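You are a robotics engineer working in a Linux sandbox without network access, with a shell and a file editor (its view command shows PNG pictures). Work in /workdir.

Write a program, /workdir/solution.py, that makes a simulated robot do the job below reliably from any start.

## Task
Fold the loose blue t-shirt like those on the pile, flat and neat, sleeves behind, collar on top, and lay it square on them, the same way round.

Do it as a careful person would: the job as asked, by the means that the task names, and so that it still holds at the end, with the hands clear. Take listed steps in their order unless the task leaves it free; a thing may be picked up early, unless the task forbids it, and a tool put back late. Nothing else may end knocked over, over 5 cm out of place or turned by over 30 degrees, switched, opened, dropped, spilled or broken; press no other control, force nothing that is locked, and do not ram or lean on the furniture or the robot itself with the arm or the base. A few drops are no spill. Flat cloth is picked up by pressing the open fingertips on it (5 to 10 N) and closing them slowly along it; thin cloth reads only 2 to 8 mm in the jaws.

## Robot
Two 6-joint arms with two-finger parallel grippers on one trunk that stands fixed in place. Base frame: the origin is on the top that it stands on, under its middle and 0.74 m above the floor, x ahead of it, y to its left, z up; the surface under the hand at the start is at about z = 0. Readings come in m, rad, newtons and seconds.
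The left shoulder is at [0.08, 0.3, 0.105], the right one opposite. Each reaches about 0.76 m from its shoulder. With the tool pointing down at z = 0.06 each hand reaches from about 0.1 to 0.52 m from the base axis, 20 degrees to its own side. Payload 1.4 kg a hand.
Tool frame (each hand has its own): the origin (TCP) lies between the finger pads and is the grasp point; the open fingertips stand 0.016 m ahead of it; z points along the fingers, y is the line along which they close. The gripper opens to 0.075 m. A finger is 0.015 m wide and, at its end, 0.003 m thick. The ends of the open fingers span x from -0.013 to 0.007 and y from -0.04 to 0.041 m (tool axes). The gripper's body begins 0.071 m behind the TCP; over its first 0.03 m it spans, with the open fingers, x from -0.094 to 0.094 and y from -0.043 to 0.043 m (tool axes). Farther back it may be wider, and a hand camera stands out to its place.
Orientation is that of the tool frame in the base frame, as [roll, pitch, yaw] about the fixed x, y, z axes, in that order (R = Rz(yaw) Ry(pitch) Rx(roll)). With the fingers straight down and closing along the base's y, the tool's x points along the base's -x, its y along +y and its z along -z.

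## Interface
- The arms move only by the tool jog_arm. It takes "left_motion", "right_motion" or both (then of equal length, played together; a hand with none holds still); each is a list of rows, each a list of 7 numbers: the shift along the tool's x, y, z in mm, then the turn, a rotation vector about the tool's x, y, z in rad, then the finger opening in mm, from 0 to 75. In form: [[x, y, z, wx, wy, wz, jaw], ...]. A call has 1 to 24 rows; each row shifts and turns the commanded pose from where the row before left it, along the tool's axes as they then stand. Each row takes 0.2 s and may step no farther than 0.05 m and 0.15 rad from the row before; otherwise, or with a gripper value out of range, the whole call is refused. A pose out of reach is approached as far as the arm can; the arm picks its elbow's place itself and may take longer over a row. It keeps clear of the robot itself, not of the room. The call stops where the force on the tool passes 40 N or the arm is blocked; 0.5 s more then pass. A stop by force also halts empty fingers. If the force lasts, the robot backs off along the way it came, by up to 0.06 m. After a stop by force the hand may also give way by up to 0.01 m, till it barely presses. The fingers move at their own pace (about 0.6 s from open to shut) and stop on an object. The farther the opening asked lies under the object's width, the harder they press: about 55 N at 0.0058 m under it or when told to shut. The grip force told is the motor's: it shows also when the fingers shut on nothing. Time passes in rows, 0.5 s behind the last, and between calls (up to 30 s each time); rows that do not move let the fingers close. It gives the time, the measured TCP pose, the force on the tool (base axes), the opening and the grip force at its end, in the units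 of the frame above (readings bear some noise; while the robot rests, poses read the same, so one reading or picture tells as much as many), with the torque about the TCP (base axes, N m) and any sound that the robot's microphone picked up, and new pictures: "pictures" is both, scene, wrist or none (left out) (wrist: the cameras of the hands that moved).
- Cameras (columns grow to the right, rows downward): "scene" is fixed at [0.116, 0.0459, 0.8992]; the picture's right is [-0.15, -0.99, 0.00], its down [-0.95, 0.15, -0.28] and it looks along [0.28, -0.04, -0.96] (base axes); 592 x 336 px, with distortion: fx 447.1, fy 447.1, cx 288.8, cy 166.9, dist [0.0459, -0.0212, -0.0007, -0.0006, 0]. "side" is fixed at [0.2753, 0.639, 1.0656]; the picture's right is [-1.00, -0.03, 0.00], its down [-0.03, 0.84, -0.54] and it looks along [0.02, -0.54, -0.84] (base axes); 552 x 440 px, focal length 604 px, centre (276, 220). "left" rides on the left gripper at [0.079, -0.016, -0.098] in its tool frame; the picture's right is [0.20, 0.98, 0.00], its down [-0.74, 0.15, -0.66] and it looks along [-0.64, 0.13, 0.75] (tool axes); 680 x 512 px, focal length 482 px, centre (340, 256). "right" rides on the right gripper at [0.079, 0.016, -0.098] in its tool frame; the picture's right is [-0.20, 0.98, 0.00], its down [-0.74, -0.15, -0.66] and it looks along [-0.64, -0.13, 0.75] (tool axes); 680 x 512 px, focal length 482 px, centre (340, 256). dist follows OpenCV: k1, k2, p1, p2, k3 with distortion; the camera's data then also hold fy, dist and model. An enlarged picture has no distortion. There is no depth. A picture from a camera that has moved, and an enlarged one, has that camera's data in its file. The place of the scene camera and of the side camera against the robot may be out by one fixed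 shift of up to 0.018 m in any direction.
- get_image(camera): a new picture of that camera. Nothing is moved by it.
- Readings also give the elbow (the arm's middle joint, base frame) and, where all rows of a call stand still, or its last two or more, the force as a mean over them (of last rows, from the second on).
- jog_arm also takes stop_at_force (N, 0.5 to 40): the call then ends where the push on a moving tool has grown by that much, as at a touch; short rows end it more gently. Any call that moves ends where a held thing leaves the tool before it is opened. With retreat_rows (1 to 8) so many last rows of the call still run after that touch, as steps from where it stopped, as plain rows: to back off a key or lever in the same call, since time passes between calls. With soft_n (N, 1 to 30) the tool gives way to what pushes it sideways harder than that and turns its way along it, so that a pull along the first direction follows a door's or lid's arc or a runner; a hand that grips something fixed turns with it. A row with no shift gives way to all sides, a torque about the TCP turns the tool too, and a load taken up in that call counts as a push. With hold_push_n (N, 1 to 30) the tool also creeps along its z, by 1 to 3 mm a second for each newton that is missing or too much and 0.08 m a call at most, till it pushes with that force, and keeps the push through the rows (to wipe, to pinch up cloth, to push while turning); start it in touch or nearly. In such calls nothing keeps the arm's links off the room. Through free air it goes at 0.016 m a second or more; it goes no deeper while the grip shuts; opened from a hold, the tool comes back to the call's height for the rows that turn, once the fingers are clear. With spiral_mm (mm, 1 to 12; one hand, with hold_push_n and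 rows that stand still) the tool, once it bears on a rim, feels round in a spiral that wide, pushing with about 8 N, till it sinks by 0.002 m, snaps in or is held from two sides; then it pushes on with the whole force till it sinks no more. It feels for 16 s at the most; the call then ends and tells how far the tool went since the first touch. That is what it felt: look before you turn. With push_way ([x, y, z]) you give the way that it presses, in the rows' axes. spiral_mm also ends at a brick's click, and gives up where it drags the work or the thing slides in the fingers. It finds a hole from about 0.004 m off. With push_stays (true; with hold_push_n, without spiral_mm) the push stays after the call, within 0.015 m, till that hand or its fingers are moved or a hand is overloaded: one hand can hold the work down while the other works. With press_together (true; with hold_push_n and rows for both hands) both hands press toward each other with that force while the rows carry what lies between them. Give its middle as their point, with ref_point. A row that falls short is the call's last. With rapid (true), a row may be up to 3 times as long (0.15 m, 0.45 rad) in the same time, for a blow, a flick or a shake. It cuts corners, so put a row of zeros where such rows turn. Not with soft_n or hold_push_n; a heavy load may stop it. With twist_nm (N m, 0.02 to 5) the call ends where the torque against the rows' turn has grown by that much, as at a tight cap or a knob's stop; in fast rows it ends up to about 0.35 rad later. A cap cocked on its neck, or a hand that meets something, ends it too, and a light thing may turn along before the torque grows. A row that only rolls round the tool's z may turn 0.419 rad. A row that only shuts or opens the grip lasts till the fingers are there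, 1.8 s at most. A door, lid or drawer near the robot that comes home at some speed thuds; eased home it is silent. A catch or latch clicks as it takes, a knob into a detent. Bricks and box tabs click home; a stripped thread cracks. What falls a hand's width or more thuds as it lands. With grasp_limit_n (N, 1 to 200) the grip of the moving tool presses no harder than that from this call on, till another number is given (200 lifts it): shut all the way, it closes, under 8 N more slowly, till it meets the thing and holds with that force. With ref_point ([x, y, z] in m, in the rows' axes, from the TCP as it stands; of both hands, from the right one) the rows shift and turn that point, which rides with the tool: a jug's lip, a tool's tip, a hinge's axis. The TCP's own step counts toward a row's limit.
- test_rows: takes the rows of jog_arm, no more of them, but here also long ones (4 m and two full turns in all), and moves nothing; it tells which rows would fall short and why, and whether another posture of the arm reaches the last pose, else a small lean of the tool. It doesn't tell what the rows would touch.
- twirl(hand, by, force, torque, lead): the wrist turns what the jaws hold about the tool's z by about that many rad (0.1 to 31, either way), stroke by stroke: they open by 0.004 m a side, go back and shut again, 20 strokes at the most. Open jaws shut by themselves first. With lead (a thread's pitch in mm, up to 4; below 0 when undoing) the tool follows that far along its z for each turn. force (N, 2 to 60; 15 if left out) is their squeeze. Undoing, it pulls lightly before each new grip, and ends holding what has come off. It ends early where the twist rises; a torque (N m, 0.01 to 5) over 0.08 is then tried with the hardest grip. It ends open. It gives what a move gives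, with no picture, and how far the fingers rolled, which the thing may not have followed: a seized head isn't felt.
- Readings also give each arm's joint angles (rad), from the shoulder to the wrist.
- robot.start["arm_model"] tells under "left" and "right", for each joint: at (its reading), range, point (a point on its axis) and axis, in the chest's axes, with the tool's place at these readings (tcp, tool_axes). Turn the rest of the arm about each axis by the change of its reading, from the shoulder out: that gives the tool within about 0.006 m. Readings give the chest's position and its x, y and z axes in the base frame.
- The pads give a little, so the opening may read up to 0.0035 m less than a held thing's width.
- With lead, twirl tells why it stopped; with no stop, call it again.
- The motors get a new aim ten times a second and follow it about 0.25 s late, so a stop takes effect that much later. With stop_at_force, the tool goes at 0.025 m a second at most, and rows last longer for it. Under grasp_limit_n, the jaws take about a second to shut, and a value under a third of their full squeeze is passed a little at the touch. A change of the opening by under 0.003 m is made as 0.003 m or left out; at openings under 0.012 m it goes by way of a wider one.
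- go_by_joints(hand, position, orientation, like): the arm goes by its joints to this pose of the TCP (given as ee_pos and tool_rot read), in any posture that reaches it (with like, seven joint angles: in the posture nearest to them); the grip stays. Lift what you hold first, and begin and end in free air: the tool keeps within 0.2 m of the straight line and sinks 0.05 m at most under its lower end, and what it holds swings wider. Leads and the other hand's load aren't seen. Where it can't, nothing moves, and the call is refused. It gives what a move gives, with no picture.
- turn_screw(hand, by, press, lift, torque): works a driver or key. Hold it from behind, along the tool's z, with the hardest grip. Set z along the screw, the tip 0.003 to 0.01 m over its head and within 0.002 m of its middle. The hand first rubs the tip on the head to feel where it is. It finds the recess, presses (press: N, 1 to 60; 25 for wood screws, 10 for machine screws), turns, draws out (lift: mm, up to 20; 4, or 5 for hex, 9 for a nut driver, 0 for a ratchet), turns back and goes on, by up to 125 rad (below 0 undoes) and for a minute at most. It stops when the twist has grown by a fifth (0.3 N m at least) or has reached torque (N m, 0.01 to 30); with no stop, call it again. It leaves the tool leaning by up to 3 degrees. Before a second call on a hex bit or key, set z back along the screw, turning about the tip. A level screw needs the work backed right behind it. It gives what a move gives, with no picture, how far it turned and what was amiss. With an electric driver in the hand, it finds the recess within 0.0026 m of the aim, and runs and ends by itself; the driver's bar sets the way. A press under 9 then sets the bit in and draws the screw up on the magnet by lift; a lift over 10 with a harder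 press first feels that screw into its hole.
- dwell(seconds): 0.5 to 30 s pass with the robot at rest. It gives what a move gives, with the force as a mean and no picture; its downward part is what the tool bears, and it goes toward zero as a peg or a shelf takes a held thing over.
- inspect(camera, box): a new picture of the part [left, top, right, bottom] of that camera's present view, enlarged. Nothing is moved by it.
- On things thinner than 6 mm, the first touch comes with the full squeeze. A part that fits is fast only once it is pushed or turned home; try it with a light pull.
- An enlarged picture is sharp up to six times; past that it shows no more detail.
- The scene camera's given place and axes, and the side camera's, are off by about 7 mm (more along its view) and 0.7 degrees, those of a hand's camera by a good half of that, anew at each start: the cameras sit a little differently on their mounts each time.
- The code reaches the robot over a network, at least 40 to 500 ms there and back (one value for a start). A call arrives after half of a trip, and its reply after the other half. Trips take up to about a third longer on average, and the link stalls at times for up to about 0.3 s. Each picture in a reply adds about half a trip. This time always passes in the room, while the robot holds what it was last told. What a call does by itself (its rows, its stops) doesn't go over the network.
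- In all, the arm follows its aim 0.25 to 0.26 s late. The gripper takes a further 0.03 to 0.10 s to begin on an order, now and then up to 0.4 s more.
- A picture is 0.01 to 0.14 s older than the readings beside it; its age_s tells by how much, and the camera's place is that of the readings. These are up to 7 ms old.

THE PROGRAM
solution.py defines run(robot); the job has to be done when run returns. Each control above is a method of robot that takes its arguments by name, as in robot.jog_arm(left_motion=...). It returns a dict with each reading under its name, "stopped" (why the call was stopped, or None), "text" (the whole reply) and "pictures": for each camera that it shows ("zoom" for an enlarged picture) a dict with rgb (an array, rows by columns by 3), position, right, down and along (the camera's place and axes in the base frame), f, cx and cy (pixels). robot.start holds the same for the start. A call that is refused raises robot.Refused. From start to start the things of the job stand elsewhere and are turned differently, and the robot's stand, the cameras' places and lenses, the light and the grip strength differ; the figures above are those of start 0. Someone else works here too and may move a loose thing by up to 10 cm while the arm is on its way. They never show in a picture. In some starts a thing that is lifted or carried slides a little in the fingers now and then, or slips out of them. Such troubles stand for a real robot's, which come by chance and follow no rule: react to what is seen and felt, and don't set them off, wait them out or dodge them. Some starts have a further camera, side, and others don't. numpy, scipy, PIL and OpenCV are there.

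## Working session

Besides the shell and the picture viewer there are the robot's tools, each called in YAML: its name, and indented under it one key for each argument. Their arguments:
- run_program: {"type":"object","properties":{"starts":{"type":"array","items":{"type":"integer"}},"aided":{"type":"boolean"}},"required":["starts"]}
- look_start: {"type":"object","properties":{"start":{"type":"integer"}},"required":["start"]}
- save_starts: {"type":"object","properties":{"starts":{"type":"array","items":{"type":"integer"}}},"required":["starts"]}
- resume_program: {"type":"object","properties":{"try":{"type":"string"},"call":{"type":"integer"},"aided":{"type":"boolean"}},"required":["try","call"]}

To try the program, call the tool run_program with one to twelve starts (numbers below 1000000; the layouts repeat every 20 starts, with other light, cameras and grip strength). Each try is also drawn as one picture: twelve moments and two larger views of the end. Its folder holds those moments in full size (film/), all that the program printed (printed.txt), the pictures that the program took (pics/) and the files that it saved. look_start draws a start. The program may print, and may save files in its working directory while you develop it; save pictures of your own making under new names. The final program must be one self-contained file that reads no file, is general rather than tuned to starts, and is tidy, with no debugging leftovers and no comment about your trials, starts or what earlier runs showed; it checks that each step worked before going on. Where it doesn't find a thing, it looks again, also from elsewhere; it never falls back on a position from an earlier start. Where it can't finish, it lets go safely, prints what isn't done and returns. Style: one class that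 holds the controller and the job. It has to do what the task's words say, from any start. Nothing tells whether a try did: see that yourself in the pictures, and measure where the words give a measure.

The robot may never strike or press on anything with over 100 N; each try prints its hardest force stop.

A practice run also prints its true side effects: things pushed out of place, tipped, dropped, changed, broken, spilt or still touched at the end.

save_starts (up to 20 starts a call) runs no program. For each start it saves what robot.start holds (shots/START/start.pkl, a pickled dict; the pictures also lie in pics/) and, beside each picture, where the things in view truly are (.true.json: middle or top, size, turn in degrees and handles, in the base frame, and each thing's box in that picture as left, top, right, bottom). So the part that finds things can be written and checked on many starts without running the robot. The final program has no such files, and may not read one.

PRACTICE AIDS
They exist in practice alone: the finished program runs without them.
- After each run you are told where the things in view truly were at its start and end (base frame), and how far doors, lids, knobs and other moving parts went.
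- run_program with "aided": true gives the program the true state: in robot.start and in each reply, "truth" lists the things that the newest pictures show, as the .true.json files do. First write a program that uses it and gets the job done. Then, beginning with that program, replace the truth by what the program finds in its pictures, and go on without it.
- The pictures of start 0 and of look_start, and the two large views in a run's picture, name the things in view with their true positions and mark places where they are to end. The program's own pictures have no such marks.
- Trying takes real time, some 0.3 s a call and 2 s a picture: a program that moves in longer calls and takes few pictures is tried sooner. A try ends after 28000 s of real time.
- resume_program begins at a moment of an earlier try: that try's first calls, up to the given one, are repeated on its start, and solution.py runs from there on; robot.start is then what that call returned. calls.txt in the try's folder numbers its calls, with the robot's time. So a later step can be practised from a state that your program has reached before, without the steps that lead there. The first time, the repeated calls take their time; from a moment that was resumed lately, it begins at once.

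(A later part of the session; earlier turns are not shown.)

```bash
cd /workdir && cat dev/p2.py | head -420
```

```text
    def overview(self, views, z):
        return np.clip(sum(self.evidence(view, z) for view in views), -1, 1)

    def look_down(self, spot):
        """Pictures from the left hand's camera straight above the spot, with the fingers shut and open."""
        top = heading(self.radial('left', spot) - 0.7)
        R = np.array([np.cross(top, UP), -top, -UP]).T @ self.mount[1].T
        p = np.array([spot[0], spot[1], 0.38]) - 0.03 * top - R @ self.mount[0]
        views = []
        for jaw in (0, 75):
            self.go({'left': (p, R, jaw)})
            views.append(self.snap('left'))
        return views

    def match_shirt(self, views, near):
        """The frame in which the shirt's present outline fits the pictures, the edges in that frame, and a score."""
        yaws = np.arange(-np.pi, np.pi, 0.1) if near is None else near[2] + np.linspace(-0.4, 0.4, 9)
        frame, score = best_match(self.overview(views, 0.003), *outline_pattern(self.cut - [0.25, 0]), yaws, step=3)
        frame[:2] = place(frame, -0.25, 0)[:2]
        gap = outline_gap(self.cut)
        points = np.concatenate([on_plane(self.corrected(view), cloth_edge(view), 0.003)[0] for view in views])
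        close = points[np.abs(gap(into(frame, points))) < 0.03]
        frame = least_squares(lambda x, first=frame: np.r_[gap(into(x, close)), 0.1 * (x - first)], frame,
                              loss='cauchy', f_scale=0.005, x_scale=0.01).x
        self.note('shirt', frame, round(score, 2))
        return frame, into(frame, points), score

    def find_shirt(self, near=None):
        """The shirt's frame and the cloth's edges in it. Where the scene camera fails, the hand's camera helps."""
        self.park(*HANDS)
        views, lookouts = [], list(LOOKOUTS)
        while True:
            frame, edge, score = self.match_shirt([self.snap('scene'), *views], near)
            if score > 0.55:
                return frame, edge
            if not lookouts:
                raise GiveUp('no shirt lies spread out on the table')
            views += self.look_down(lookouts.pop())
            self.park('left')

    def still_lies_at(self, shirt):
        return agree(self.match_shirt([self.snap('scene')], shirt)[0], shirt, 0.02, 0.08)

    def find_hem(self, near):
        """The frame of the strip's lower half, from the middle of its hem."""
        view = self.snap('scene')
        edge = into(near, on_plane(self.corrected(view), cloth_edge(view), 0.005)[0])
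        hem = edge[(np.abs(edge[:, 0]) < 0.05) & (np.abs(edge[:, 1]) < 0.06), 0]
        u = np.median(hem) if len(hem) > 10 else 0.0
        self.note('hem', u, flanks(edge, u + 0.03), flanks(edge, u + 0.17))
        low, high = flanks(edge, u + 0.03).mean(), flanks(edge, u + 0.17).mean()
        return np.r_[place(near, u, low)[:2], near[2] + (high - low) / 0.14]

    def see_folded(self, near, z, beside):
        """A folded shirt near this frame, other than the one beside it: its frame, size and print; or None."""
        for _ in range(3):
            views = self.look_down(near)
            evidence = self.overview(views, z)
            if beside is not None:
                evidence[map_mask(out_of(beside, box(FOLDED + 0.03)))] = 0
            outline = silhouette(evidence, near)
            if outline is None:
                return None
            frame, size = rectangle(outline, near[2])
            if agree(frame, near, 0.04, np.pi):
                break
            near = frame
        inside = shrunk(map_mask(cv2.convexHull(outline)[:, 0]), 13)
        face = self.overview(views, z + 0.01) * inside
        score = 1.0
        if self.motif:
            yaws = frame[2] + np.add.outer(np.arange(4) * np.pi / 2, np.linspace(-0.15, 0.15, 7)).ravel()
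            turned, score = best_match(face, *self.motif, yaws)
            frame, size = rectangle(outline, turned[2])
        self.note('folded', frame, size, round(score, 2), round(cv2.contourArea(outline) / np.prod(size), 2))
        if score < 0.35 or np.abs(size - FOLDED).max() > 0.08:
            return None
        return frame, size, pattern((face - face[inside].mean()) * inside, frame)

    def find_folded(self, near, z, beside, name):
        for spot in (near, *LOOKOUTS):
            found = self.see_folded(spot, z, beside)
            if found:
                return found
        raise GiveUp(name + ' is not to be seen')

    def find_bundle(self, near, pile):
        """The frame and size of the shirt that has been folded. Its print is kept to tell which way things lie."""
        frame, size, self.motif = self.find_folded(near, 0.012, pile, 'the folded shirt')
        return frame, size

    def find_pile(self, near, bundle):
        return self.find_folded(near, 0.03, bundle, 'the pile')[0]

    # Handling

    def go(self, goals):
        """Swings the hands to (position, rotation, jaw)."""
        if not any(self.play({hand: self.swing(hand, *goal) for hand, goal in goals.items()}) for _ in range(3)):
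            raise GiveUp('an arm cannot get where it is needed')

    def park(self, *hands):
        rest = {'left': (np.array([0.22, 0.47, 0.15]), tool(0.8, 0.2, 0.8), 75),
                'right': (np.array([0.3, -0.3, 0.13]), tool(0.0, 0.1, 0.0), 75)}
        goals = {hand: rest[hand] for hand in hands if np.linalg.norm(self.planned(hand)[0] - rest[hand][0]) > 0.005}
        if goals:
            self.go(goals)

    def tip(self, hand):
        """The spot on the table under the fingertips."""
        p, R = self.measured(hand)
        return (p + TIP * R[:, 2]) * [1, 1, 0]

    def holds(self, hand, least=0.0006):
        return self.last[hand + '_gripper_width'] > least

    def hover(self, spots, height=0.05):
        """Brings the fingertips over their spots; spots: hand -> (spot, rotation, jaw)."""
        self.go({hand: (self.touching(spot, R, jaw) + height * UP, R, jaw) for hand, (spot, R, jaw) in spots.items()})

    def press(self, spots, push):
        paths = {}
        for hand, (spot, R, jaw) in spots.items():
            p = self.touching(spot, R, jaw)
            paths[hand] = (self.line(hand, (p + 0.026 * UP, R, jaw, FREE), step=0.015) +
                           [(p + z * UP, R, jaw, FREE) for z in np.linspace(0.02, 0, 6)] +
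                           [(p, R, jaw, -share * push * UP) for share in (0.5, 1, 1)])
        return self.play(paths)

    def rise(self, hands, height=0.07):
        poses = {hand: self.planned(hand) for hand in hands}
        self.play({hand: [(p, R, self.jaw[hand], FREE)] + self.line(hand, (p + height * UP, R, self.jaw[hand], FREE))
                   for hand, (p, R) in poses.items()})

    def rub(self, spots, push, friction=0.6):
        """Poses that press the fingertips along a list of (spot, rotation, jaw), against the friction."""
        path = []
        for (before, _, _), (spot, R, jaw) in zip(spots, spots[1:]):
            way = (spot - before) / max(np.linalg.norm(spot - before), 0.004)
            path.append((self.touching(spot, R, jaw), R, jaw, push * (friction * way - UP)))
        return path

    def pinch(self, grips, push, height=0.045, shirt=None):
        """Pinches up edges of cloth; grips: hand -> (spot of the inner finger, way to the outer one, rotation, jaw).

        The inner finger stays on its spot while the outer one sweeps the edge toward it. What the friction has held
        the hand back by is measured and made up for before the outer finger meets the edge. Given the shirt's frame,
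        it checks at the last moment that the shirt still lies there. Gives the hands that have a firm hold.
        """
        lead = {hand: np.zeros(3) for hand in grips}

        def spot(hand, width):
            inner, outward = grips[hand][:2]
            return inner + outward * width / 2000 + lead[hand]

        def sweep(hand, widths):
            _, outward, R, _ = grips[hand]
            return [(self.touching(spot(hand, width), R, width), R, width, -push * (UP + 0.9 * outward * (width > 0)))
                    for width in widths]

        spots = {hand: (spot(hand, jaw), R, jaw) for hand, (_, _, R, jaw) in grips.items()}
        self.hover(spots, height)
        if not ((shirt is None or self.still_lies_at(shirt)) and self.press(spots, push) and
                self.play({hand: sweep(hand, jaw - np.array([0, 6, 12, 12])) for hand, (_, _, jaw) in spots.items()})):
            return []
        for hand in grips:
            lead[hand] = np.clip((spot(hand, self.jaw[hand]) - self.tip(hand)) * [0.8, 0.8, 0], -0.012, 0.012)
        self.play({hand: sweep(hand, [*np.linspace(self.jaw[hand], 0, 8), 0, 0]) for hand in grips})
        return [hand for hand in grips if self.holds(hand, 0.0013) and not self.holds(hand, 0.02)]

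    def carry(self, paths):
        """Moves pinched cloth along the paths till their end or till it slips; gives the index of the pose reached."""
        hand, path = next(iter(paths.items()))
        reached = 0
        for _ in range(3):
            if self.play({hand: path[reached:] for hand, path in paths.items()}):
                return len(path) - 1
            here = self.measured(hand)[0]
            reached = int(np.argmin([np.linalg.norm(pose[0] - here) for pose in path]))
            if not all(map(self.holds, paths)):
                break
        return reached

    def let_go(self, ways, wipe=0.02, jaw=30, lift=0.07):
        """Opens the jaws and wipes the pinched edge out along the way given for each hand."""
        paths = {}
        for hand, way in ways.items():
            p, R = self.planned(hand)
            paths[hand] = [(p, R, max(width, self.jaw[hand]), FREE) for width in (14, jaw, jaw)] + self.line(
                hand, (p + wipe * way + 0.006 * UP, R, jaw, FREE), (p + (wipe + 0.005) * way + lift * UP, R, jaw, FREE),
                step=0.02, start=(p, R, jaw, FREE))
        if not self.play(paths):
            self.rise(ways, lift)

    def shove(self, frames):
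        """Slides and turns folded cloth through these frames under the left hand's open fingertips."""
        slack = np.clip(0.5 * (frames[-1][2] - frames[0][2]), -0.18, 0.18)
        frames = [frame + [0, 0, slack * t] for frame, t in zip(frames, np.linspace(0, 1, len(frames)))]
        yaw = np.mean([self.radial('left', frame) - frame[2] for frame in frames])
        reach = max(np.hypot(*(frame - self.model['left']['point'][0])[:2]) for frame in frames)
        lean = np.clip(3 * (reach - 0.42), 0, 0.5)
        spots = [(place(frame, 0, 0, 0.006), tool(frame[2] + yaw, lean, frame[2] + yaw), 75) for frame in frames]
        self.hover({'left': spots[0]})
        if self.press({'left': spots[0]}, 4):
            self.play({'left': self.rub(spots + spots[-1:], 4)})
        self.rise(['left'])

    # Laying the shirt out

    def work_place(self, shirt, edge):
        """The frame nearest to the best one in which the shirt lies clear of the other cloth that is in view."""
        others = out_of(shirt, edge[outline_gap(SHIRT)(edge) > 0.02])
        gap = outline_gap(self.cut)
        frames = np.linspace(WORK, WORK + ASIDE, 14)
        return next((frame for frame in frames if np.sum(gap(into(frame, others)) < 0.05) < 10), frames[-1])

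    def slide_shirt(self, start, goal):
        """Slides the shirt over the table under both hands."""
        holds, spots = {}, {}
        for hand, side in SIDE.items():
            v = side * min(0.135, (side * self.cut[:, 1]).max() - 0.04)
            ahead = (place(goal, 0.25, v) - place(start, 0.25, v))[0]
            holds[hand] = (0.24 + 0.08 * np.clip(ahead / 0.05, -1, 1), v)
            spot = place(start, *holds[hand], 0.002)
            spots[hand] = (spot, tool(start[2], 0.3 * (spot[0] > 0.45), start[2]), 40)
        way = max(np.linalg.norm(place(goal, *hold) - place(start, *hold)) for hold in holds.values())
        steps = np.linspace(0, 1, int(way / 0.015) + 3)
        self.hover(spots)
        if self.still_lies_at(start) and self.press(spots, 4):
            self.play({hand: self.rub([(place(start + (goal - start) * t, u, v + 0.002 * SIDE[hand] * min(1, 3 * t), 0.002),
                                        turn((goal[2] - start[2]) * t * UP) @ spots[hand][1], 40) for t in steps], 4)
                       for hand, (u, v) in holds.items()})
        self.rise(HANDS)

    def put_right(self, slack, shirt=None):
        """Slides the shirt to where both hands reach all of it, and gives its frame."""
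        for slides in range(5):
            shirt, edge = self.find_shirt(shirt)
            if abs(shirt[2]) > 1.2:
                raise GiveUp('the shirt does not lie with its hem toward the robot')
            goal = self.work_place(shirt, edge)
            self.note('work', goal)
            if agree(shirt, goal, slack + 0.004 * slides, 3 * slack + 0.02 * slides):
                return shirt
            self.slide_shirt(shirt, goal)
        raise GiveUp('the shirt cannot be laid out before the robot')

    def calibrate(self, shirt):
        """Looks at the flat shirt with all cameras and finds the errors of arms and cameras from its outline."""
        views = [self.snap('scene')]
        for hand, side in SIDE.items():
            for u, v, yaw, lean, toward in ((0.12, 0.12, -0.9, 0.1, -0.9), (0.38, 0.18, -2.1, 0.2, -0.8),
                                            (0.33, 0.2, -1.57, 0.2, -1.2)):
                self.go({hand: (place(shirt, u, side * v, 0.125), tool(side * yaw, lean, side * toward), 75)})
                views.append(self.snap(hand))
            self.park(hand)
        if not self.still_lies_at(shirt):
            return False
        before = dict(self.errors)
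        agreement = self.fit_cameras(views, shirt)
        self.note('cal', np.array(agreement))
        if np.mean(agreement) < 0.75:
            self.errors = before
        return self.errors is not before

    # Folding

    def lay_flap(self, hand, shirt, rim, splay, skew):
        """Takes the cloth at this point of its rim and lays it over the fold line; skew draws it toward the collar."""
        side = SIDE[hand]
        ahead, across = heading(shirt[2]), side * heading(shirt[2] + np.pi / 2)
        outward = heading(shirt[2] + side * (np.pi / 2 + splay))

        def rotation(t):
            yaw = shirt[2] + side * splay * (1 - t)
            return tool(yaw, 0.18 * (1 - t), yaw - side * np.pi / 2)

        spot = place(shirt, rim[0], side * rim[1], -0.001) - 0.025 * outward
        if not self.pinch({hand: (spot, outward, rotation(0), 46)}, 2.5, shirt=shirt):
            self.let_go({hand: outward}, wipe=0.005)
            return
        start = self.tip(hand)
        bite = (spot - start) @ outward
        end = place(shirt, rim[0] + skew, side * (self.P['mirror'] - rim[1] + bite), 0.018 if side > 0 else 0.024)
        path = []
        for angle in np.linspace(0, np.pi, 17):
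            t = (1 - np.cos(angle)) / 2
            tip = start + (end - start) * t + (0.045 * UP - 0.03 * ahead) * np.sin(angle)
            path.append((tip - TIP * rotation(t)[:, 2], rotation(t), 0, FREE))
        self.carry({hand: path})
        self.let_go({hand: -across})

    def fold_side(self, hand, shirt, folded):
        """Lays a sleeve, with its side of the body, over the back, until nothing is left outside the fold line."""
        side, flat = SIDE[hand], self.cut
        cuff = SHIRT[3] + 0.75 * (SHIRT[4] - SHIRT[3])
        flap = (cuff, 0.55, 0.035)
        for _ in range(5):
            self.lay_flap(hand, shirt, *flap)
            self.cut = folded
            shirt, edge = self.find_shirt(shirt)
            edge = edge[outline_gap(flat)(edge) < 0.015] * [1, side]
            outside = edge[edge[:, 1] > FOLD_LINE + 0.04]
            self.note('outside', hand, len(outside), edge[:, 1].max())
            if len(outside) < 15:
                return shirt
            if np.linalg.norm(outside - cuff, axis=1).min() < 0.015:
                self.cut = flat
                shirt, flap = self.find_shirt(shirt)[0], (cuff, 0.55, 0.035)
            else:
                flap = (np.median(outside[outside[:, 1] > outside[:, 1].max() - 0.01], axis=0), 0.0, 0.0)
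        raise GiveUp(f'the {hand} sleeve cannot be folded in')

    def shoulder_tool(self, hand, strip, forward, splay):
        """A hand that leans in from its side, so that both have room at the narrow strip, and forward."""
        inward = strip[2] - SIDE[hand] * np.pi / 2
        return turn(-forward * heading(strip[2] + np.pi / 2)) @ tool(inward + SIDE[hand] * splay, self.P['lean'], inward)

    def take_shoulders(self, strip, edge):
        """Pinches up the far corners of the strip; says whether both hands hold."""
        P = self.P
        corners = {}
        for (hand, side), flank in zip(SIDE.items(), flanks(edge, 0.395)):
            v = flank - side * P['inset']
            top = edge[(np.abs(edge[:, 0] - 0.43) < 0.025) & (np.abs(edge[:, 1] - v + side * 0.004) < 0.005), 0]
            corners[hand] = place(strip, min(np.median(top), 0.438) if len(top) else 0.43, v, -0.001)
        empty = list(HANDS)
        for attempt in range(2):
            ways = {hand: heading(strip[2] + SIDE[hand] * P['splay']) for hand in empty}
            held = self.pinch({hand: (corners[hand] - (P['depth'] + 0.006 * attempt) * way, way,
                                      self.shoulder_tool(hand, strip, -P['tilt'], P['splay']), P['jaw'] + 6 * attempt)
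                               for hand, way in ways.items()}, P['push'] + attempt, shirt=strip)
            empty = [hand for hand in empty if hand not in held]
            if not empty:
                return True
            self.let_go({hand: ways[hand] for hand in empty}, wipe=0.005, lift=0.04)
            if len(empty) == 2:
                return False
        self.let_go({hand: heading(strip[2]) for hand in HANDS if hand not in empty}, wipe=0.01, lift=0.05)
        return False

    def lay_over(self, strip, middle):
        """Draws the held strip away from the robot and lays its shoulders on the hem. Gives the frame of the result.

        If a shoulder slips early, the strip is laid back, and it gives None.
        """
        pull, ahead = 0.11, heading(strip[2])
        start = {hand: self.tip(hand) for hand in HANDS}

        def pulled(hand, t):
            R = self.shoulder_tool(hand, strip, 0.45 * t, self.P['splay'])
            return start[hand] + pull * t * ahead + 0.025 * min(1, 4 * t) * UP - TIP * R[:, 2], R, 0, FREE

        def arched(hand, angle):
            t = (1 - np.cos(angle)) / 2
            far = start[hand] + pull * ahead + 0.025 * UP
            near = place(lower, self.P['lay'] - into(lower, far)[0], into(strip, far)[1] - middle, 0.038)
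            R = self.shoulder_tool(hand, strip + (lower - strip) * t, 0.45 - 0.4 * t + 0.2 * np.sin(angle), self.P['splay'] * (1 - t))
            return far + (near - far) * t + 0.11 * np.sin(angle) * UP - TIP * R[:, 2], R, 0, FREE

        self.carry({hand: [pulled(hand, t) for t in np.linspace(0, 1, 10)] for hand in HANDS})
        if all(map(self.holds, HANDS)):
            lower = self.find_hem(np.r_[place(strip, pull, 0)[:2], strip[2]])
            paths = {hand: [arched(hand, angle) for angle in np.linspace(0, np.pi, 21)] for hand in HANDS}
            reached = self.carry(paths)
            if reached > 15:
                self.let_go({hand: -heading(lower[2]) for hand in HANDS}, wipe=self.P['wipe'], lift=0.06)
                return np.r_[place(lower, 0.095, 0)[:2], wrapped(lower[2] + np.pi)]
            self.play({hand: path[reached::-1] for hand, path in paths.items()})
        self.let_go({hand: ahead for hand in HANDS}, wipe=0.005, lift=0.05)
        return None

    def fold_half(self, strip):
        """Folds the strip in two, collar on top, and gives the frame of the result."""
        home = strip
        for _ in range(6):
            strip, edge = self.find_shirt(strip)
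            if not agree(strip, home, 0.04, 0.15):
                self.shove([np.r_[place(frame, 0.07, 0)[:2], frame[2]] for frame in np.linspace(strip, home, 12)])
            elif self.take_shoulders(strip, edge):
                bundle = self.lay_over(strip, flanks(edge, 0.395).mean())
                if bundle is not None:
                    self.park('right')
                    return bundle
        raise GiveUp('the shirt cannot be folded in two')

    # Stacking

    @staticmethod
    def route(start, goal):
        """Frames from start to goal that swing out round the pile."""
        middle = np.array([goal[0], 0.7 * start[1] + 0.3 * goal[1], (start[2] + goal[2]) / 2])
        steps = int(max(np.linalg.norm((goal - start)[:2]) / 0.015, abs(goal[2] - start[2]) / 0.1)) + 3
        return [(1 - t) ** 2 * start + 2 * t * (1 - t) * middle + t ** 2 * goal for t in np.linspace(0, 1, steps)]

    def landing(self, pile):
        """Where the drag has to aim so that the shirt, which lags behind the hand, comes to lie on the pile."""
        return np.r_[place(pile, *self.P['offset'])[:2], pile[2] + self.P['bias']]

    def waiting_place(self, pile):
        """The frame beside the pile from which the folded shirt, drawn by its left side, trails onto the pile."""
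        options = []
        for swivel in np.arange(-0.6, 1.2, 0.03):
            frame = last = swivelled(self.landing(pile), PIVOT, -swivel)
            while apart(out_of(frame, box(FOLDED)), out_of(pile, box(FOLDED))) < 0.04:
                frame = np.r_[out_of(frame, -0.05 * GRIP), frame[2]]
            swept = np.r_[out_of(frame, box(FOLDED)), out_of(last, box(FOLDED))].astype(np.float32)
            cramped = max(0, swept[:, 0].max() - 0.64) + max(0, -apart(cv2.convexHull(swept)[:, 0], LEFT_FOOT))
            options.append((abs(swivel) + 30 * cramped, frame))
        return min(options, key=lambda option: option[0])[1]

    def drag(self, bundle, size, pile):
        """Pinches the folded shirt at its left side and draws it up onto the pile; says whether it took hold."""
        forward = GRIP / np.linalg.norm(GRIP)
        bearing = np.arctan2(forward[1], forward[0])
        outward = heading(bundle[2] + bearing)
        inner = place(bundle, *(forward * (size[1] / 2 / forward[1] - 0.043)), -0.001)
        R = tool(bundle[2] + bearing - np.pi / 2, 0.18, bundle[2] + bearing + np.pi)
        if not self.pinch({'left': (inner, outward, R, 66)}, 3.0, 0.07):
```

```bash
cd /workdir && cat dev/p2.py | tail -n +421; cat dev/lab2.py; cat dev/e21.py
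```

```text
            self.let_go({'left': outward}, wipe=0.012, jaw=40)
            return False
        held = into(bundle, self.tip('left'))
        goal = self.landing(pile)
        swivel = wrapped(goal[2] - bundle[2])
        frames = [swivelled(goal, PIVOT, -angle) for angle in swivel * np.linspace(1, 0, int(abs(swivel) / 0.08) + 2)]
        frames = [*np.linspace(bundle, np.r_[frames[0][:2], bundle[2]], 18, endpoint=False), *frames]
        spots = np.array([place(frame, *held) for frame in frames])
        way = np.r_[0, np.cumsum(np.linalg.norm(np.diff(spots, axis=0), axis=1))]
        height = self.P['height']
        lifts = np.interp(way, [0, 0.03, 0.07, way[-1] - 0.08, way[-1]], [0, 0.06, height, height, 0.062])
        path = []
        for frame, spot, z in zip(frames, spots, lifts):
            R = turn((frame[2] + bearing - np.pi / 2) * UP) @ turn([-0.1, 0, 0]) @ turn([0, 0.2 * min(1, z / 0.06), 0]) @ DOWN
            path.append((spot + z * UP - TIP * R[:, 2], R, 0, FREE))
        self.note('held', held, swivel)
        path = path[:1] + self.line('left', *path[1:], step=0.02, start=path[0])
        for part in np.array_split(np.arange(len(path)), 4):
            self.carry({'left': [path[i] for i in part]})
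            self.note('tell', 'dragging')
        self.let_go({'left': heading(pile[2] + bearing)}, wipe=0.012, jaw=40, lift=0.09)
        return True

    def bring_to_pile(self, bundle):
        """Turns the folded shirt the pile's way round, shoves it up beside it and draws it on; gives the pile's frame."""
        bundle, size = self.find_bundle(bundle, None)
        self.note('zoom', 'half')
        pile, fresh = self.find_pile(LOOKOUTS[0], bundle), True
        for shoves in range(12):
            goal = self.waiting_place(pile)
            goal[2] = bundle[2] + wrapped(goal[2] - bundle[2])
            self.note('stage', goal)
            if abs(goal[2] - bundle[2]) > 0.9:
                goal[:2] = place(WORK, 0.24, 0.0)[:2]
            if not agree(bundle, goal, 0.014 + 0.002 * shoves, 0.06 + 0.01 * shoves):
                self.shove(self.route(bundle, goal))
                (bundle, size), fresh = self.find_bundle(goal, pile), False
            elif not fresh:
                self.note('zoom', 'staged')
                pile, fresh = self.find_pile(pile, bundle), True
            elif self.drag(bundle, size, pile):
                return pile, size
            else:
                bundle, size = self.find_bundle(bundle, pile)
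        raise GiveUp('the folded shirt cannot be brought onto the pile')

    def best_tug(self, laid, size, goal):
        """The point of the rim, its outward way and the pull on it that bring the corners nearest to their goal."""
        corners = box(size)
        wanted = (into(laid, out_of(goal, corners)) - corners).ravel()
        rims = [((u, side * size[1] / 2), (0, side)) for side in (1, -1) for u in (-0.07, -0.035, 0, 0.035, 0.06)]
        rims += [((-size[0] / 2, v), (-1, 0)) for v in np.linspace(-0.06, 0.06, 5)]
        rims += [((size[0] / 2 - 0.018, v), (1, 0)) for v in (-0.075, 0.075)]
        options = []
        for rim, outward in np.array(rims):
            held = rim - 0.03 * outward
            spin = held[::-1] * [-1, 1] / (held @ held + 0.0056)
            motion = np.concatenate([np.eye(2) + np.outer((corner - held)[::-1] * [-1, 1], spin) for corner in corners])
            axes = np.array([outward, outward[::-1]]).T
            fit = lsq_linear(motion @ axes, wanted, bounds=([0.002, -0.03], [0.1, 0.03]))
            if np.hypot(*(out_of(laid, held) - self.model['left']['point'][0, :2])) > 0.185:
                options.append((fit.cost + 0.3 * fit.x[1] ** 2, rim, outward, axes @ fit.x, spin @ axes @ fit.x))
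        return min(options, key=lambda option: option[0])[1:]

    def tug(self, laid, size, goal):
        """Pinches the rim of the shirt on the pile and draws it toward its goal."""
        rim, outward, pull, spin = self.best_tug(laid, size, goal)
        bearing = laid[2] + np.arctan2(outward[1], outward[0])
        spot = place(laid, *(rim - self.P['tug_depth'] * outward), PILE_TOP - 0.001)
        radial = self.radial('left', spot)
        R = tool(radial + wrapped(2 * (bearing + np.pi / 2 - radial)) / 2, self.P['tug_tilt'], bearing + np.pi)
        self.note('tug', rim, outward, pull, spin)
        if self.pinch({'left': (spot, heading(bearing), R, self.P['tug_jaw'])}, 2.5):
            start = self.tip('left') + PILE_TOP * UP
            way = np.r_[out_of(np.array([0, 0, laid[2]]), pull + 0.012 * outward), 0]
            R0 = self.planned('left')[1]
            poses = [(start + t * way + z * UP, turn(t * spin * UP) @ R0) for t, z in
                     ((0, 0), (0.1, 0.012), (0.3, 0.022), (0.55, 0.025), (0.8, 0.024), (1, 0.02), (1, 0.02))]
            self.carry({'left': [(tip - TIP * R[:, 2], R, 0, FREE) for tip, R in poses]})
        self.let_go({'left': heading(bearing)}, wipe=0.012, jaw=40, lift=0.07)

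    def check_stack(self, pile, size):
        goal = np.r_[place(pile, 0.006, 0.006)[:2], pile[2] + 0.04]
        for tugs in range(3):
            views = self.look_down(pile)
            laid, score = best_match(self.overview(views, 0.062), *self.motif, pile[2] + np.arange(-0.5, 0.5, 0.015))
            outline = into(pile, silhouette(self.overview(views, 0.045), pile))
            self.note('onpile', into(pile, laid), round(laid[2] - pile[2], 2), round(score, 2), outline.min(0), outline.max(0))
            self.note('tell', 'laid')
            if tugs == 2 or (tugs and np.abs(into(goal, out_of(laid, box(size))) - box(size)).max() < 0.008):
                return
            self.tug(laid, size, goal)

    # The job

    def withdraw(self):
        """Lets go of whatever is held and takes the hands clear."""
        for hand in HANDS:
            self.anchor(hand)
            if self.planned(hand)[0][2] < 0.12:
                self.let_go({hand: FREE}, lift=0.09)
        self.go({hand: (np.array([0.36, 0.2 * side, 0.22]), tool(0.0), 75) for hand, side in SIDE.items()})

    def run(self):
        try:
            for hand in HANDS:
                self.anchor(hand)
            if not any(self.calibrate(self.put_right(0.022)) for _ in range(3)):
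                raise GiveUp('the cameras do not agree on the shirt')
            shirt = self.fold_side('left', self.put_right(0.018), ONE_SLEEVE)
            shirt = self.fold_side('right', self.put_right(0.028, shirt), STRIP)
            self.note('zoom', 'sides')
            self.check_stack(*self.bring_to_pile(self.fold_half(shirt)))
        except (GiveUp, self.robot.Refused) as reason:
            print('Not done:', reason)
        self.withdraw()

    def note(self, *words):
        pass


import builtins, time, os, sys, json, pickle
_log=open('log.txt','w')
def print(*a,**k):
    builtins.print(*a,**k,file=_log); _log.flush()
np.set_printoptions(precision=3,suppress=True,linewidth=200)
LAY={0.364:0,0.369:1,0.317:2,0.305:3,0.329:4,0.44:5,0.337:6,0.378:7,0.414:8,0.356:9,0.496:10,0.413:11,0.361:12,0.428:13,0.372:14,0.386:15,0.366:16,0.463:17,0.309:18,0.37:19}
class Lab(ShirtFolder):
    wrist=()
    P=dict(mirror=0.21,depth=0.042,jaw=62,tilt=0.0,push=2.5,lean=0.48,inset=0.007,splay=0.4,lay=0.429,wipe=0.015,offset=(-0.001,0.018),bias=0.06,height=0.105,tug_depth=0.034,tug_jaw=48,tug_tilt=0.14)
    def __init__(s,robot):
        super().__init__(robot); s.t0=time.time(); s.n=0; s.truth=robot.start.get('truth')
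        jog=robot.jog_arm
        class Rb:
            def __getattr__(_,k): return getattr(robot,k)
            def jog_arm(_,**k):
                r=jog(**k)
                if r['stopped'] or 'out of reach' in r['text']: print('STOP',r['stopped'],[(np.round(r[h+'_joint angles'],2),r[h+'_contact_force']) for h in HANDS if h+'_motion' in k],r['text'][-200:] if not r['stopped'] else '')
                return r
        s.robot=Rb()
    def note(s,*a):
        if a[0]=='zoom': s.zoom(a[1],**{'half':dict(P=(0.3,0,0),half=0.24),'staged':dict(P=(0.42,0.22,0),half=0.24)}.get(a[1],{}))
        elif a[0]=='tell':
            if s.truth: s.tell(a[1])
        else: print(*a)
    def chain(s):
        f=sys._getframe(2); o=[]
        while f and f.f_code.co_name not in('run','trial') and len(o)<3:
            if f.f_code.co_name!='<genexpr>': o.append(f.f_code.co_name)
            f=f.f_back
        return '.'.join(o[::-1])
    def play(s,paths,**kw):
        tag=s.chain()
        if any(tag.endswith(w) for w in s.wrist): kw['pictures']='wrist'
        ok=super().play(paths,**kw); r=s.last
        o='%s rt%.0f t%.1f %s'%(tag,time.time()-s.t0,r['time'],r['stopped'] or '')
        for h in paths:
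            p,R=s.measured(h); c,C=paths[h][-1][:2]
            o+='\n    %s p%s err%s rot%s F%s w%.1f'%(h[0],np.round(p*1000).astype(int),np.round((p-c)*1000).astype(int),np.round(np.degrees(turn_vector(R@C.T))).astype(int),np.round(r[h+'_contact_force']).astype(int),r[h+'_gripper_width']*1000)
        ex=[l for l in r['text'].split('\n') if not l.startswith(('left_','right_','chest','time:','left joints','right joints','stopped','pictures','stops so'))]
        print(o,*(['\n    >>',ex] if ex else []))
        for c,p in r.get('pictures',{}).items(): s.save(tag.split('.')[-1]+'_'+c,dict(p,name=c,q=s.joints(c)))
        return ok
    def save(s,name,p):
        f='%02d_%s'%(s.n,name); s.n+=1; p=s.corrected(p)
        cv2.imwrite(f+'.png',p['rgb'][...,::-1])
        json.dump({k:(v.tolist() if isinstance(v,np.ndarray) else v) for k,v in p.items() if k!='rgb'},open(f+'.json','w'))
    def snap(s,name):
        v=super().snap(name); s.save(s.chain().split('.')[-1]+'_'+name,v)
        return v
    def zoom(s,name,P=(0.33,0,0),half=0.3):
        c=s.robot.start['pictures']['scene']
        uv=project(c,np.array([P]))[0]; w=c['f']*half/np.linalg.norm(np.array(P)-c['position']); H,W=c['rgb'].shape[:2]
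        box=[int(max(0,uv[0]-w)),int(max(0,uv[1]-w*.8)),int(min(W,uv[0]+w)),int(min(H,uv[1]+w*.8))]
        r=s.robot.inspect(camera='scene',box=box); s.save(name,dict(r['pictures']['zoom'],name='scene'))
        if r.get('truth'): s.truth=r['truth']; print(name,s.shirt())
    def tell(s,name):
        r=s.robot.get_image(camera='scene' if name=='dragging' else 'left')
        if name=='dragging': s.save(name,dict(r['pictures']['scene'],name='scene')); print('hand',s.tip('left'))
        if r.get('truth'):
            s.truth=r['truth']; t=s.truth; t=t['things'] if isinstance(t,dict) else t
            print(name,s.shirt()); print('piles',[(x['centre'],x['yaw']) for x in t if 'yaw' in x])
    def checkpoint(s,name,**k):
        pickle.dump(dict(errors=s.errors,motif=s.motif,time=s.last['time'],**k),open(name+'.pkl','wb'))
    def shirt(s):
        t=s.truth; t=t['things'] if isinstance(t,dict) else t
        return ([x for x in t if x['name']=='blue t-shirt']+[None])[0]
    def true_frame(s):
        t=s.shirt(); oc=np.array(t['own_corners']); o=(oc[0]+oc[1])/2; a=np.array(t['neck'])-o
        return np.array([o[0],o[1],np.arctan2(a[1],a[0])])

def run(robot):
    try: trial(robot)
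    except Exception:
        import traceback; print(traceback.format_exc()); builtins.print('EXC')
VS=[dict(),dict(inset=0.014),dict(inset=0.014,splay=0.2,tilt=0.1),dict(inset=0.003,splay=0.7,tilt=-0.1)]
def trial(robot):
    b=Lab(robot); k=LAY[b.shirt()['centre'][0]]; ks=[0,2,3,4,5,7,8,9,13,14,15,16]; n=ks.index(k) if k in ks else k
    V=dict(VS[n%4],**[dict(),dict(tug_tilt=0.08),dict(tug_tilt=0.18,tug_jaw=54,tug_depth=0.038)][n%3],height=[0.105,0.125][(n//4+n)%2])
    b.P=dict(b.P,**V); print('variant',V)
    b.run()
```

```bash
cd /workdir && grep -h variant runs/026_*/log.txt; ls -d runs/026_*; python3 dev/ev.py runs/026_*; grep -n "STOP\|Not done\|Trace" runs/026_*/log.txt | cut -c1-260; cat dev/ev.py dev/bites.py dev/last.py
```

```text
variant {'height': 0.105}
variant {'inset': 0.014, 'tug_tilt': 0.08, 'height': 0.125}
variant {'inset': 0.014, 'splay': 0.2, 'tilt': 0.1, 'tug_tilt': 0.18, 'tug_jaw': 54, 'tug_depth': 0.038, 'height': 0.105}
variant {'inset': 0.003, 'splay': 0.7, 'tilt': -0.1, 'height': 0.125}
variant {'tug_tilt': 0.08, 'height': 0.125}
variant {'inset': 0.014, 'tug_tilt': 0.18, 'tug_jaw': 54, 'tug_depth': 0.038, 'height': 0.105}
variant {'inset': 0.014, 'splay': 0.2, 'tilt': 0.1, 'height': 0.125}
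variant {'inset': 0.003, 'splay': 0.7, 'tilt': -0.1, 'tug_tilt': 0.08, 'height': 0.105}
variant {'tug_tilt': 0.18, 'tug_jaw': 54, 'tug_depth': 0.038, 'height': 0.105}
variant {'inset': 0.014, 'height': 0.125}
variant {'inset': 0.014, 'splay': 0.2, 'tilt': 0.1, 'tug_tilt': 0.08, 'height': 0.105}
variant {'inset': 0.003, 'splay': 0.7, 'tilt': -0.1, 'tug_tilt': 0.18, 'tug_jaw': 54, 'tug_depth': 0.038, 'height': 0.125}
runs/026_start140
runs/026_start142
runs/026_start143
runs/026_start144
runs/026_start145
runs/026_start147
runs/026_start148
runs/026_start149
runs/026_start153
runs/026_start154
runs/026_start155
runs/026_start156
140 u -91..106 neck 113,-1 hem 93 103 v -104..84 mid 16 -10 rot -0.01 top 0.087 low 44 pile moved [-4. 14.] {'height': 0.105}
140 u -97..101 neck 107,-10 hem 92 95 v -110..81 mid 9 -14 rot -0.06 top 0.085 low 45 pile moved [-4. 14.] {'height': 0.105}
142 u -97..98 neck 103,6 hem 82 88 v -97..96 mid 8 -1 rot 0.03 top 0.085 low 43 pile moved [-1.  2.] {'inset': 0.014, 'tug_tilt': 0.08, 'height': 0.125}
142 u -105..97 neck 103,5 hem 86 80 v -99..97 mid 4 -1 rot -0.05 top 0.08 low 44 pile moved [-0.  1.] {'inset': 0.014, 'tug_tilt': 0.08, 'height': 0.125}
142 u -100..95 neck 102,4 hem 86 77 v -101..96 mid 5 -3 rot 0.00 top 0.078 low 43 pile moved [-0.  1.] {'inset': 0.014, 'tug_tilt': 0.08, 'height': 0.125}
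143 u -90..112 neck 102,15 hem 112 105 v -102..102 mid 11 0 rot 0.02 top 0.08 low 30 pile moved [-1.  2.] {'inset': 0.014, 'splay': 0.2, 'tilt': 0.1, 'tug_tilt': 0.18, 'tug_jaw': 54, 'tug_depth': 0.038, 'height': 0.105}
143 u -99..108 neck 98,8 hem 109 97 v -110..98 mid 4 -6 rot -0.01 top 0.077 low 35 pile moved [3. 4.] {'inset': 0.014, 'splay': 0.2, 'tilt': 0.1, 'tug_tilt': 0.18, 'tug_jaw': 54, 'tug_depth': 0.038, 'height': 0.105}
143 u -102..121 neck 103,-24 hem 119 89 v -131..80 mid 5 -25 rot -0.10 top 0.075 low 26 pile moved [-0.  9.] {'inset': 0.014, 'splay': 0.2, 'tilt': 0.1, 'tug_tilt': 0.18, 'tug_jaw': 54, 'tug_depth': 0.038, 'height': 0.105}
145 u -88..107 neck 104,37 hem 102 96 v -79..124 mid 13 23 rot 0.05 top 0.084 low 35 pile moved [0. 0.] {'tug_tilt': 0.08, 'height': 0.125}
145 u -91..98 neck 102,6 hem 102 78 v -91..108 mid 10 9 rot -0.00 top 0.09 low 33 pile moved [0. 0.] {'tug_tilt': 0.08, 'height': 0.125}
145 u -93..99 neck 104,28 hem 101 78 v -83..118 mid 10 18 rot 0.04 top 0.085 low 36 pile moved [0. 0.] {'tug_tilt': 0.08, 'height': 0.125}
147 u -96..103 neck 107,27 hem 97 95 v -95..104 mid 10 5 rot 0.01 top 0.085 low 45 pile moved [-1.  4.] {'inset': 0.014, 'tug_tilt': 0.18, 'tug_jaw': 54, 'tug_depth': 0.038, 'height': 0.105}
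147 u -94..110 neck 109,5 hem 99 87 v -91..97 mid 12 3 rot 0.06 top 0.087 low 52 pile moved [-3.  5.] {'inset': 0.014, 'tug_tilt': 0.18, 'tug_jaw': 54, 'tug_depth': 0.038, 'height': 0.105}
148 u -92..100 neck 97,9 hem 93 91 v -96..100 mid 7 2 rot 0.02 top 0.081 low 49 pile moved [0. 0.] {'inset': 0.014, 'splay': 0.2, 'tilt': 0.1, 'height': 0.125}
148 u -95..95 neck 96,9 hem 93 82 v -96..103 mid 5 3 rot -0.05 top 0.082 low 50 pile moved [0. 0.] {'inset': 0.014, 'splay': 0.2, 'tilt': 0.1, 'height': 0.125}
148 u -96..94 neck 96,8 hem 94 82 v -100..99 mid 4 -0 rot -0.02 top 0.08 low 47 pile moved [0. 0.] {'inset': 0.014, 'splay': 0.2, 'tilt': 0.1, 'height': 0.125}
149 u -99..101 neck 107,3 hem 93 85 v -90..98 mid 9 4 rot 0.02 top 0.081 low 54 pile moved [-4.  6.] {'inset': 0.003, 'splay': 0.7, 'tilt': -0.1, 'tug_tilt': 0.08, 'height': 0.105}
149 u -99..103 neck 110,3 hem 100 86 v -93..97 mid 10 2 rot -0.02 top 0.08 low 55 pile moved [-4.  6.] {'inset': 0.003, 'splay': 0.7, 'tilt': -0.1, 'tug_tilt': 0.08, 'height': 0.105}
153 u -96..104 neck 109,-1 hem 94 93 v -101..86 mid 11 -7 rot -0.03 top 0.083 low 48 pile moved [-3.  4.] {'tug_tilt': 0.18, 'tug_jaw': 54, 'tug_depth': 0.038, 'height': 0.105}
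153 u -102..98 neck 103,4 hem 88 88 v -97..93 mid 5 -2 rot -0.02 top 0.083 low 49 pile moved [-1.  4.] {'tug_tilt': 0.18, 'tug_jaw': 54, 'tug_depth': 0.038, 'height': 0.105}
154 u -105..113 neck 100,-11 hem 102 89 v -107..92 mid 2 -8 rot -0.10 top 0.078 low 43 pile moved [0. 0.] {'inset': 0.014, 'height': 0.125}
154 u -101..112 neck 102,10 hem 102 89 v -107..93 mid 5 -7 rot -0.08 top 0.078 low 47 pile moved [0. 0.] {'inset': 0.014, 'height': 0.125}
155 u -88..123 neck 107,14 hem 110 101 v -74..101 mid 14 13 rot -0.00 top 0.085 low 43 pile moved [-2.  5.] {'inset': 0.014, 'splay': 0.2, 'tilt': 0.1, 'tug_tilt': 0.08, 'height': 0.105}
155 u -89..114 neck 101,-2 hem 110 93 v -87..92 mid 10 3 rot -0.01 top 0.083 low 47 pile moved [-2.  5.] {'inset': 0.014, 'splay': 0.2, 'tilt': 0.1, 'tug_tilt': 0.08, 'height': 0.105}
156 u -108..92 neck 91,14 hem 80 72 v -80..103 mid -4 11 rot 0.06 top 0.084 low 45 pile moved [-0.  1.] {'inset': 0.003, 'splay': 0.7, 'tilt': -0.1, 'tug_tilt': 0.18, 'tug_jaw': 54, 'tug_depth': 0.038, 'height': 0.125}
156 u -102..97 neck 99,-4 hem 87 67 v -87..90 mid 3 1 rot 0.05 top 0.09 low 50 pile moved [-1.  3.] {'inset': 0.003, 'splay': 0.7, 'tilt': -0.1, 'tug_tilt': 0.18, 'tug_jaw': 54, 'tug_depth': 0.038, 'height': 0.125}
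runs/026_start143/log.txt:218:STOP stopped in row 3 (left hand): the force on the tool passed its limit at 40 N (the readings are from after the stop); the commanded pose is now the measured one [(array([-0.35,  0.33,  0.  ,  1.87,  0.88,  1.42,  0.01]), [0.4,
runs/026_start144/log.txt:122:Not done: the shirt cannot be laid out before the robot
"""usage: ev.py runs...: the true corners in the frame of the pile's top shirt as it lies at the end"""
import sys,re,ast,numpy as np
np.set_printoptions(precision=0,suppress=True,linewidth=200)
P=np.load('/workdir/dev/piles.npy')
for d in sys.argv[1:]:
    k=int(re.sub('.*start','',d))%20; L=open(d+'/log.txt').read().split('\n')
    for i,l in enumerate(L):
        if l.startswith('laid {'):
            t=ast.literal_eval(l[5:]); p=ast.literal_eval(L[i+1][6:]); x,y,a=P[k]
            if p: p=max(p,key=lambda x:x[0][2]); x,y,a=*p[0][:2],np.radians(p[1]+90)
            R=np.array([[np.cos(a),-np.sin(a)],[np.sin(a),np.cos(a)]]); f=lambda p:np.c_[(np.array(p)[:,:2]-[x,y])@R,np.array(p)[:,2]]*1000
            c=f(t['corners']); o=f(t['own_corners']); n=f([t['neck']])[0]
            u=np.sort(c[:,0]); v=np.sort(c[:,1]); top=c[c[:,0]>0].mean(0); low=c[c[:,0]<0].mean(0)
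            print(re.sub('.*start','',d),'u %.0f..%.0f neck %.0f,%.0f hem %.0f %.0f'%(u[0],u[-1],*n[:2],o[0,0],o[1,0]),'v %.0f..%.0f'%(v[0],v[-1]),'mid %.0f %.0f'%((u[0]-3+n[0]+12)/2,(v[0]+v[-1])/2),'rot %.2f'%((top[1]-low[1])/(top[0]-low[0])),'top',t['top_z'],'low %.0f'%c[:,2].min(),'pile moved',(np.array([x,y])-P[k,:2])@R*1000,[l for l in L if l.startswith('variant')][0][8:])
"""bite widths (and the hand's error along x, z, force) for each pinch"""
import sys,re
for d in sys.argv[1:]:
    L=open(d+'/log.txt').read().split('\n'); o={}; 
    for i,l in enumerate(L):
        m=re.match(r'\S*?(\w+)\.pinch ',l)
        if m:
            for n in L[i+1:i+3]:
                g=re.match(r'    ([lr]) p\[(.*?)\] err\[(.*?)\] rot\[(.*?)\] F\[(.*?)\] w([\d.]+)',n)
                if g and float(g[6])<12:
                    e=g[3].split(); o.setdefault(m[1]+'_'+g[1],[]).append(g[6]+('(%s,%s,z%s,F%s)'%(e[0],e[1],g[2].split()[2],g[5].split()[2]) if 'half' in m[1] else ''))
    print(d[5:8],re.sub('.*start','',d),' | '.join(k.replace('fold_','')+' '+' '.join(v) for k,v in o.items()))
"""usage: [I=n] last.py out cols runs... : the pair of overhead pictures from the end (I pairs back), merged and laid flat round the true pile"""
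import sys,glob,re,os; sys.path.insert(0,'/workdir/dev')
from base import *
P=np.load('/workdir/dev/piles.npy'); out,cols=sys.argv[1],int(sys.argv[2]); ims=[]
RES=float(os.environ.get('RES',0.0009)); Z=float(os.environ.get('Z',0.052))
for d in sys.argv[3:]:
    k=int(re.sub('.*start','',d))%20; fs=sorted(glob.glob(d+'/[0-9]*_look_down_left.png'),key=lambda f:int(os.path.basename(f).split('_')[0]))
    for j in [int(x) for x in os.environ.get('I','0').split(',')]:
        L=[]
        for f in fs[len(fs)-2-2*j:len(fs)-2*j]:
            c=loadcam(f); u,v=np.meshgrid(np.arange(0.16,-0.16,-RES),np.arange(0.145,-0.145,-RES),indexing='ij')
            x,y,a=P[k]; pts=np.stack([x+u*np.cos(a)-v*np.sin(a),y+u*np.sin(a)+v*np.cos(a),0*u+Z],-1)
            px=(project(c,pts.reshape(-1,3)).reshape(*u.shape,2)-0.5).astype(np.float32)
            L.append(cv2.remap(c['rgb'],px[...,0],px[...,1],cv2.INTER_LINEAR)[...,::-1].copy())
        g=L[1].astype(int); dark=(np.ptp(g,axis=2)<0.3*g.max(2)+6)&(g.max(2)<0.45*np.percentile(g.max(2),95))
        dark=cv2.dilate(cv2.erode(dark.astype(np.uint8),np.ones((5,5))),np.ones((13,13)))>0
        im=np.where(dark[...,None],L[0],L[1]); im=(255*(im/255.)**0.7).astype(np.uint8)
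        cv2.rectangle(im,(int((0.145-0.0945)/RES),int((0.16-0.1145)/RES)),(int((0.145+0.0945)/RES),int((0.16+0.1145)/RES)),(0,255,0),1)
        cv2.putText(im,re.sub('.*start','',d),(3,14),0,0.5,(0,0,200),2); ims.append(im)
while len(ims)%cols: ims.append(ims[0]*0)
cv2.imwrite(out,np.vstack([np.hstack(ims[i:i+cols]) for i in range(0,len(ims),cols)]))
```

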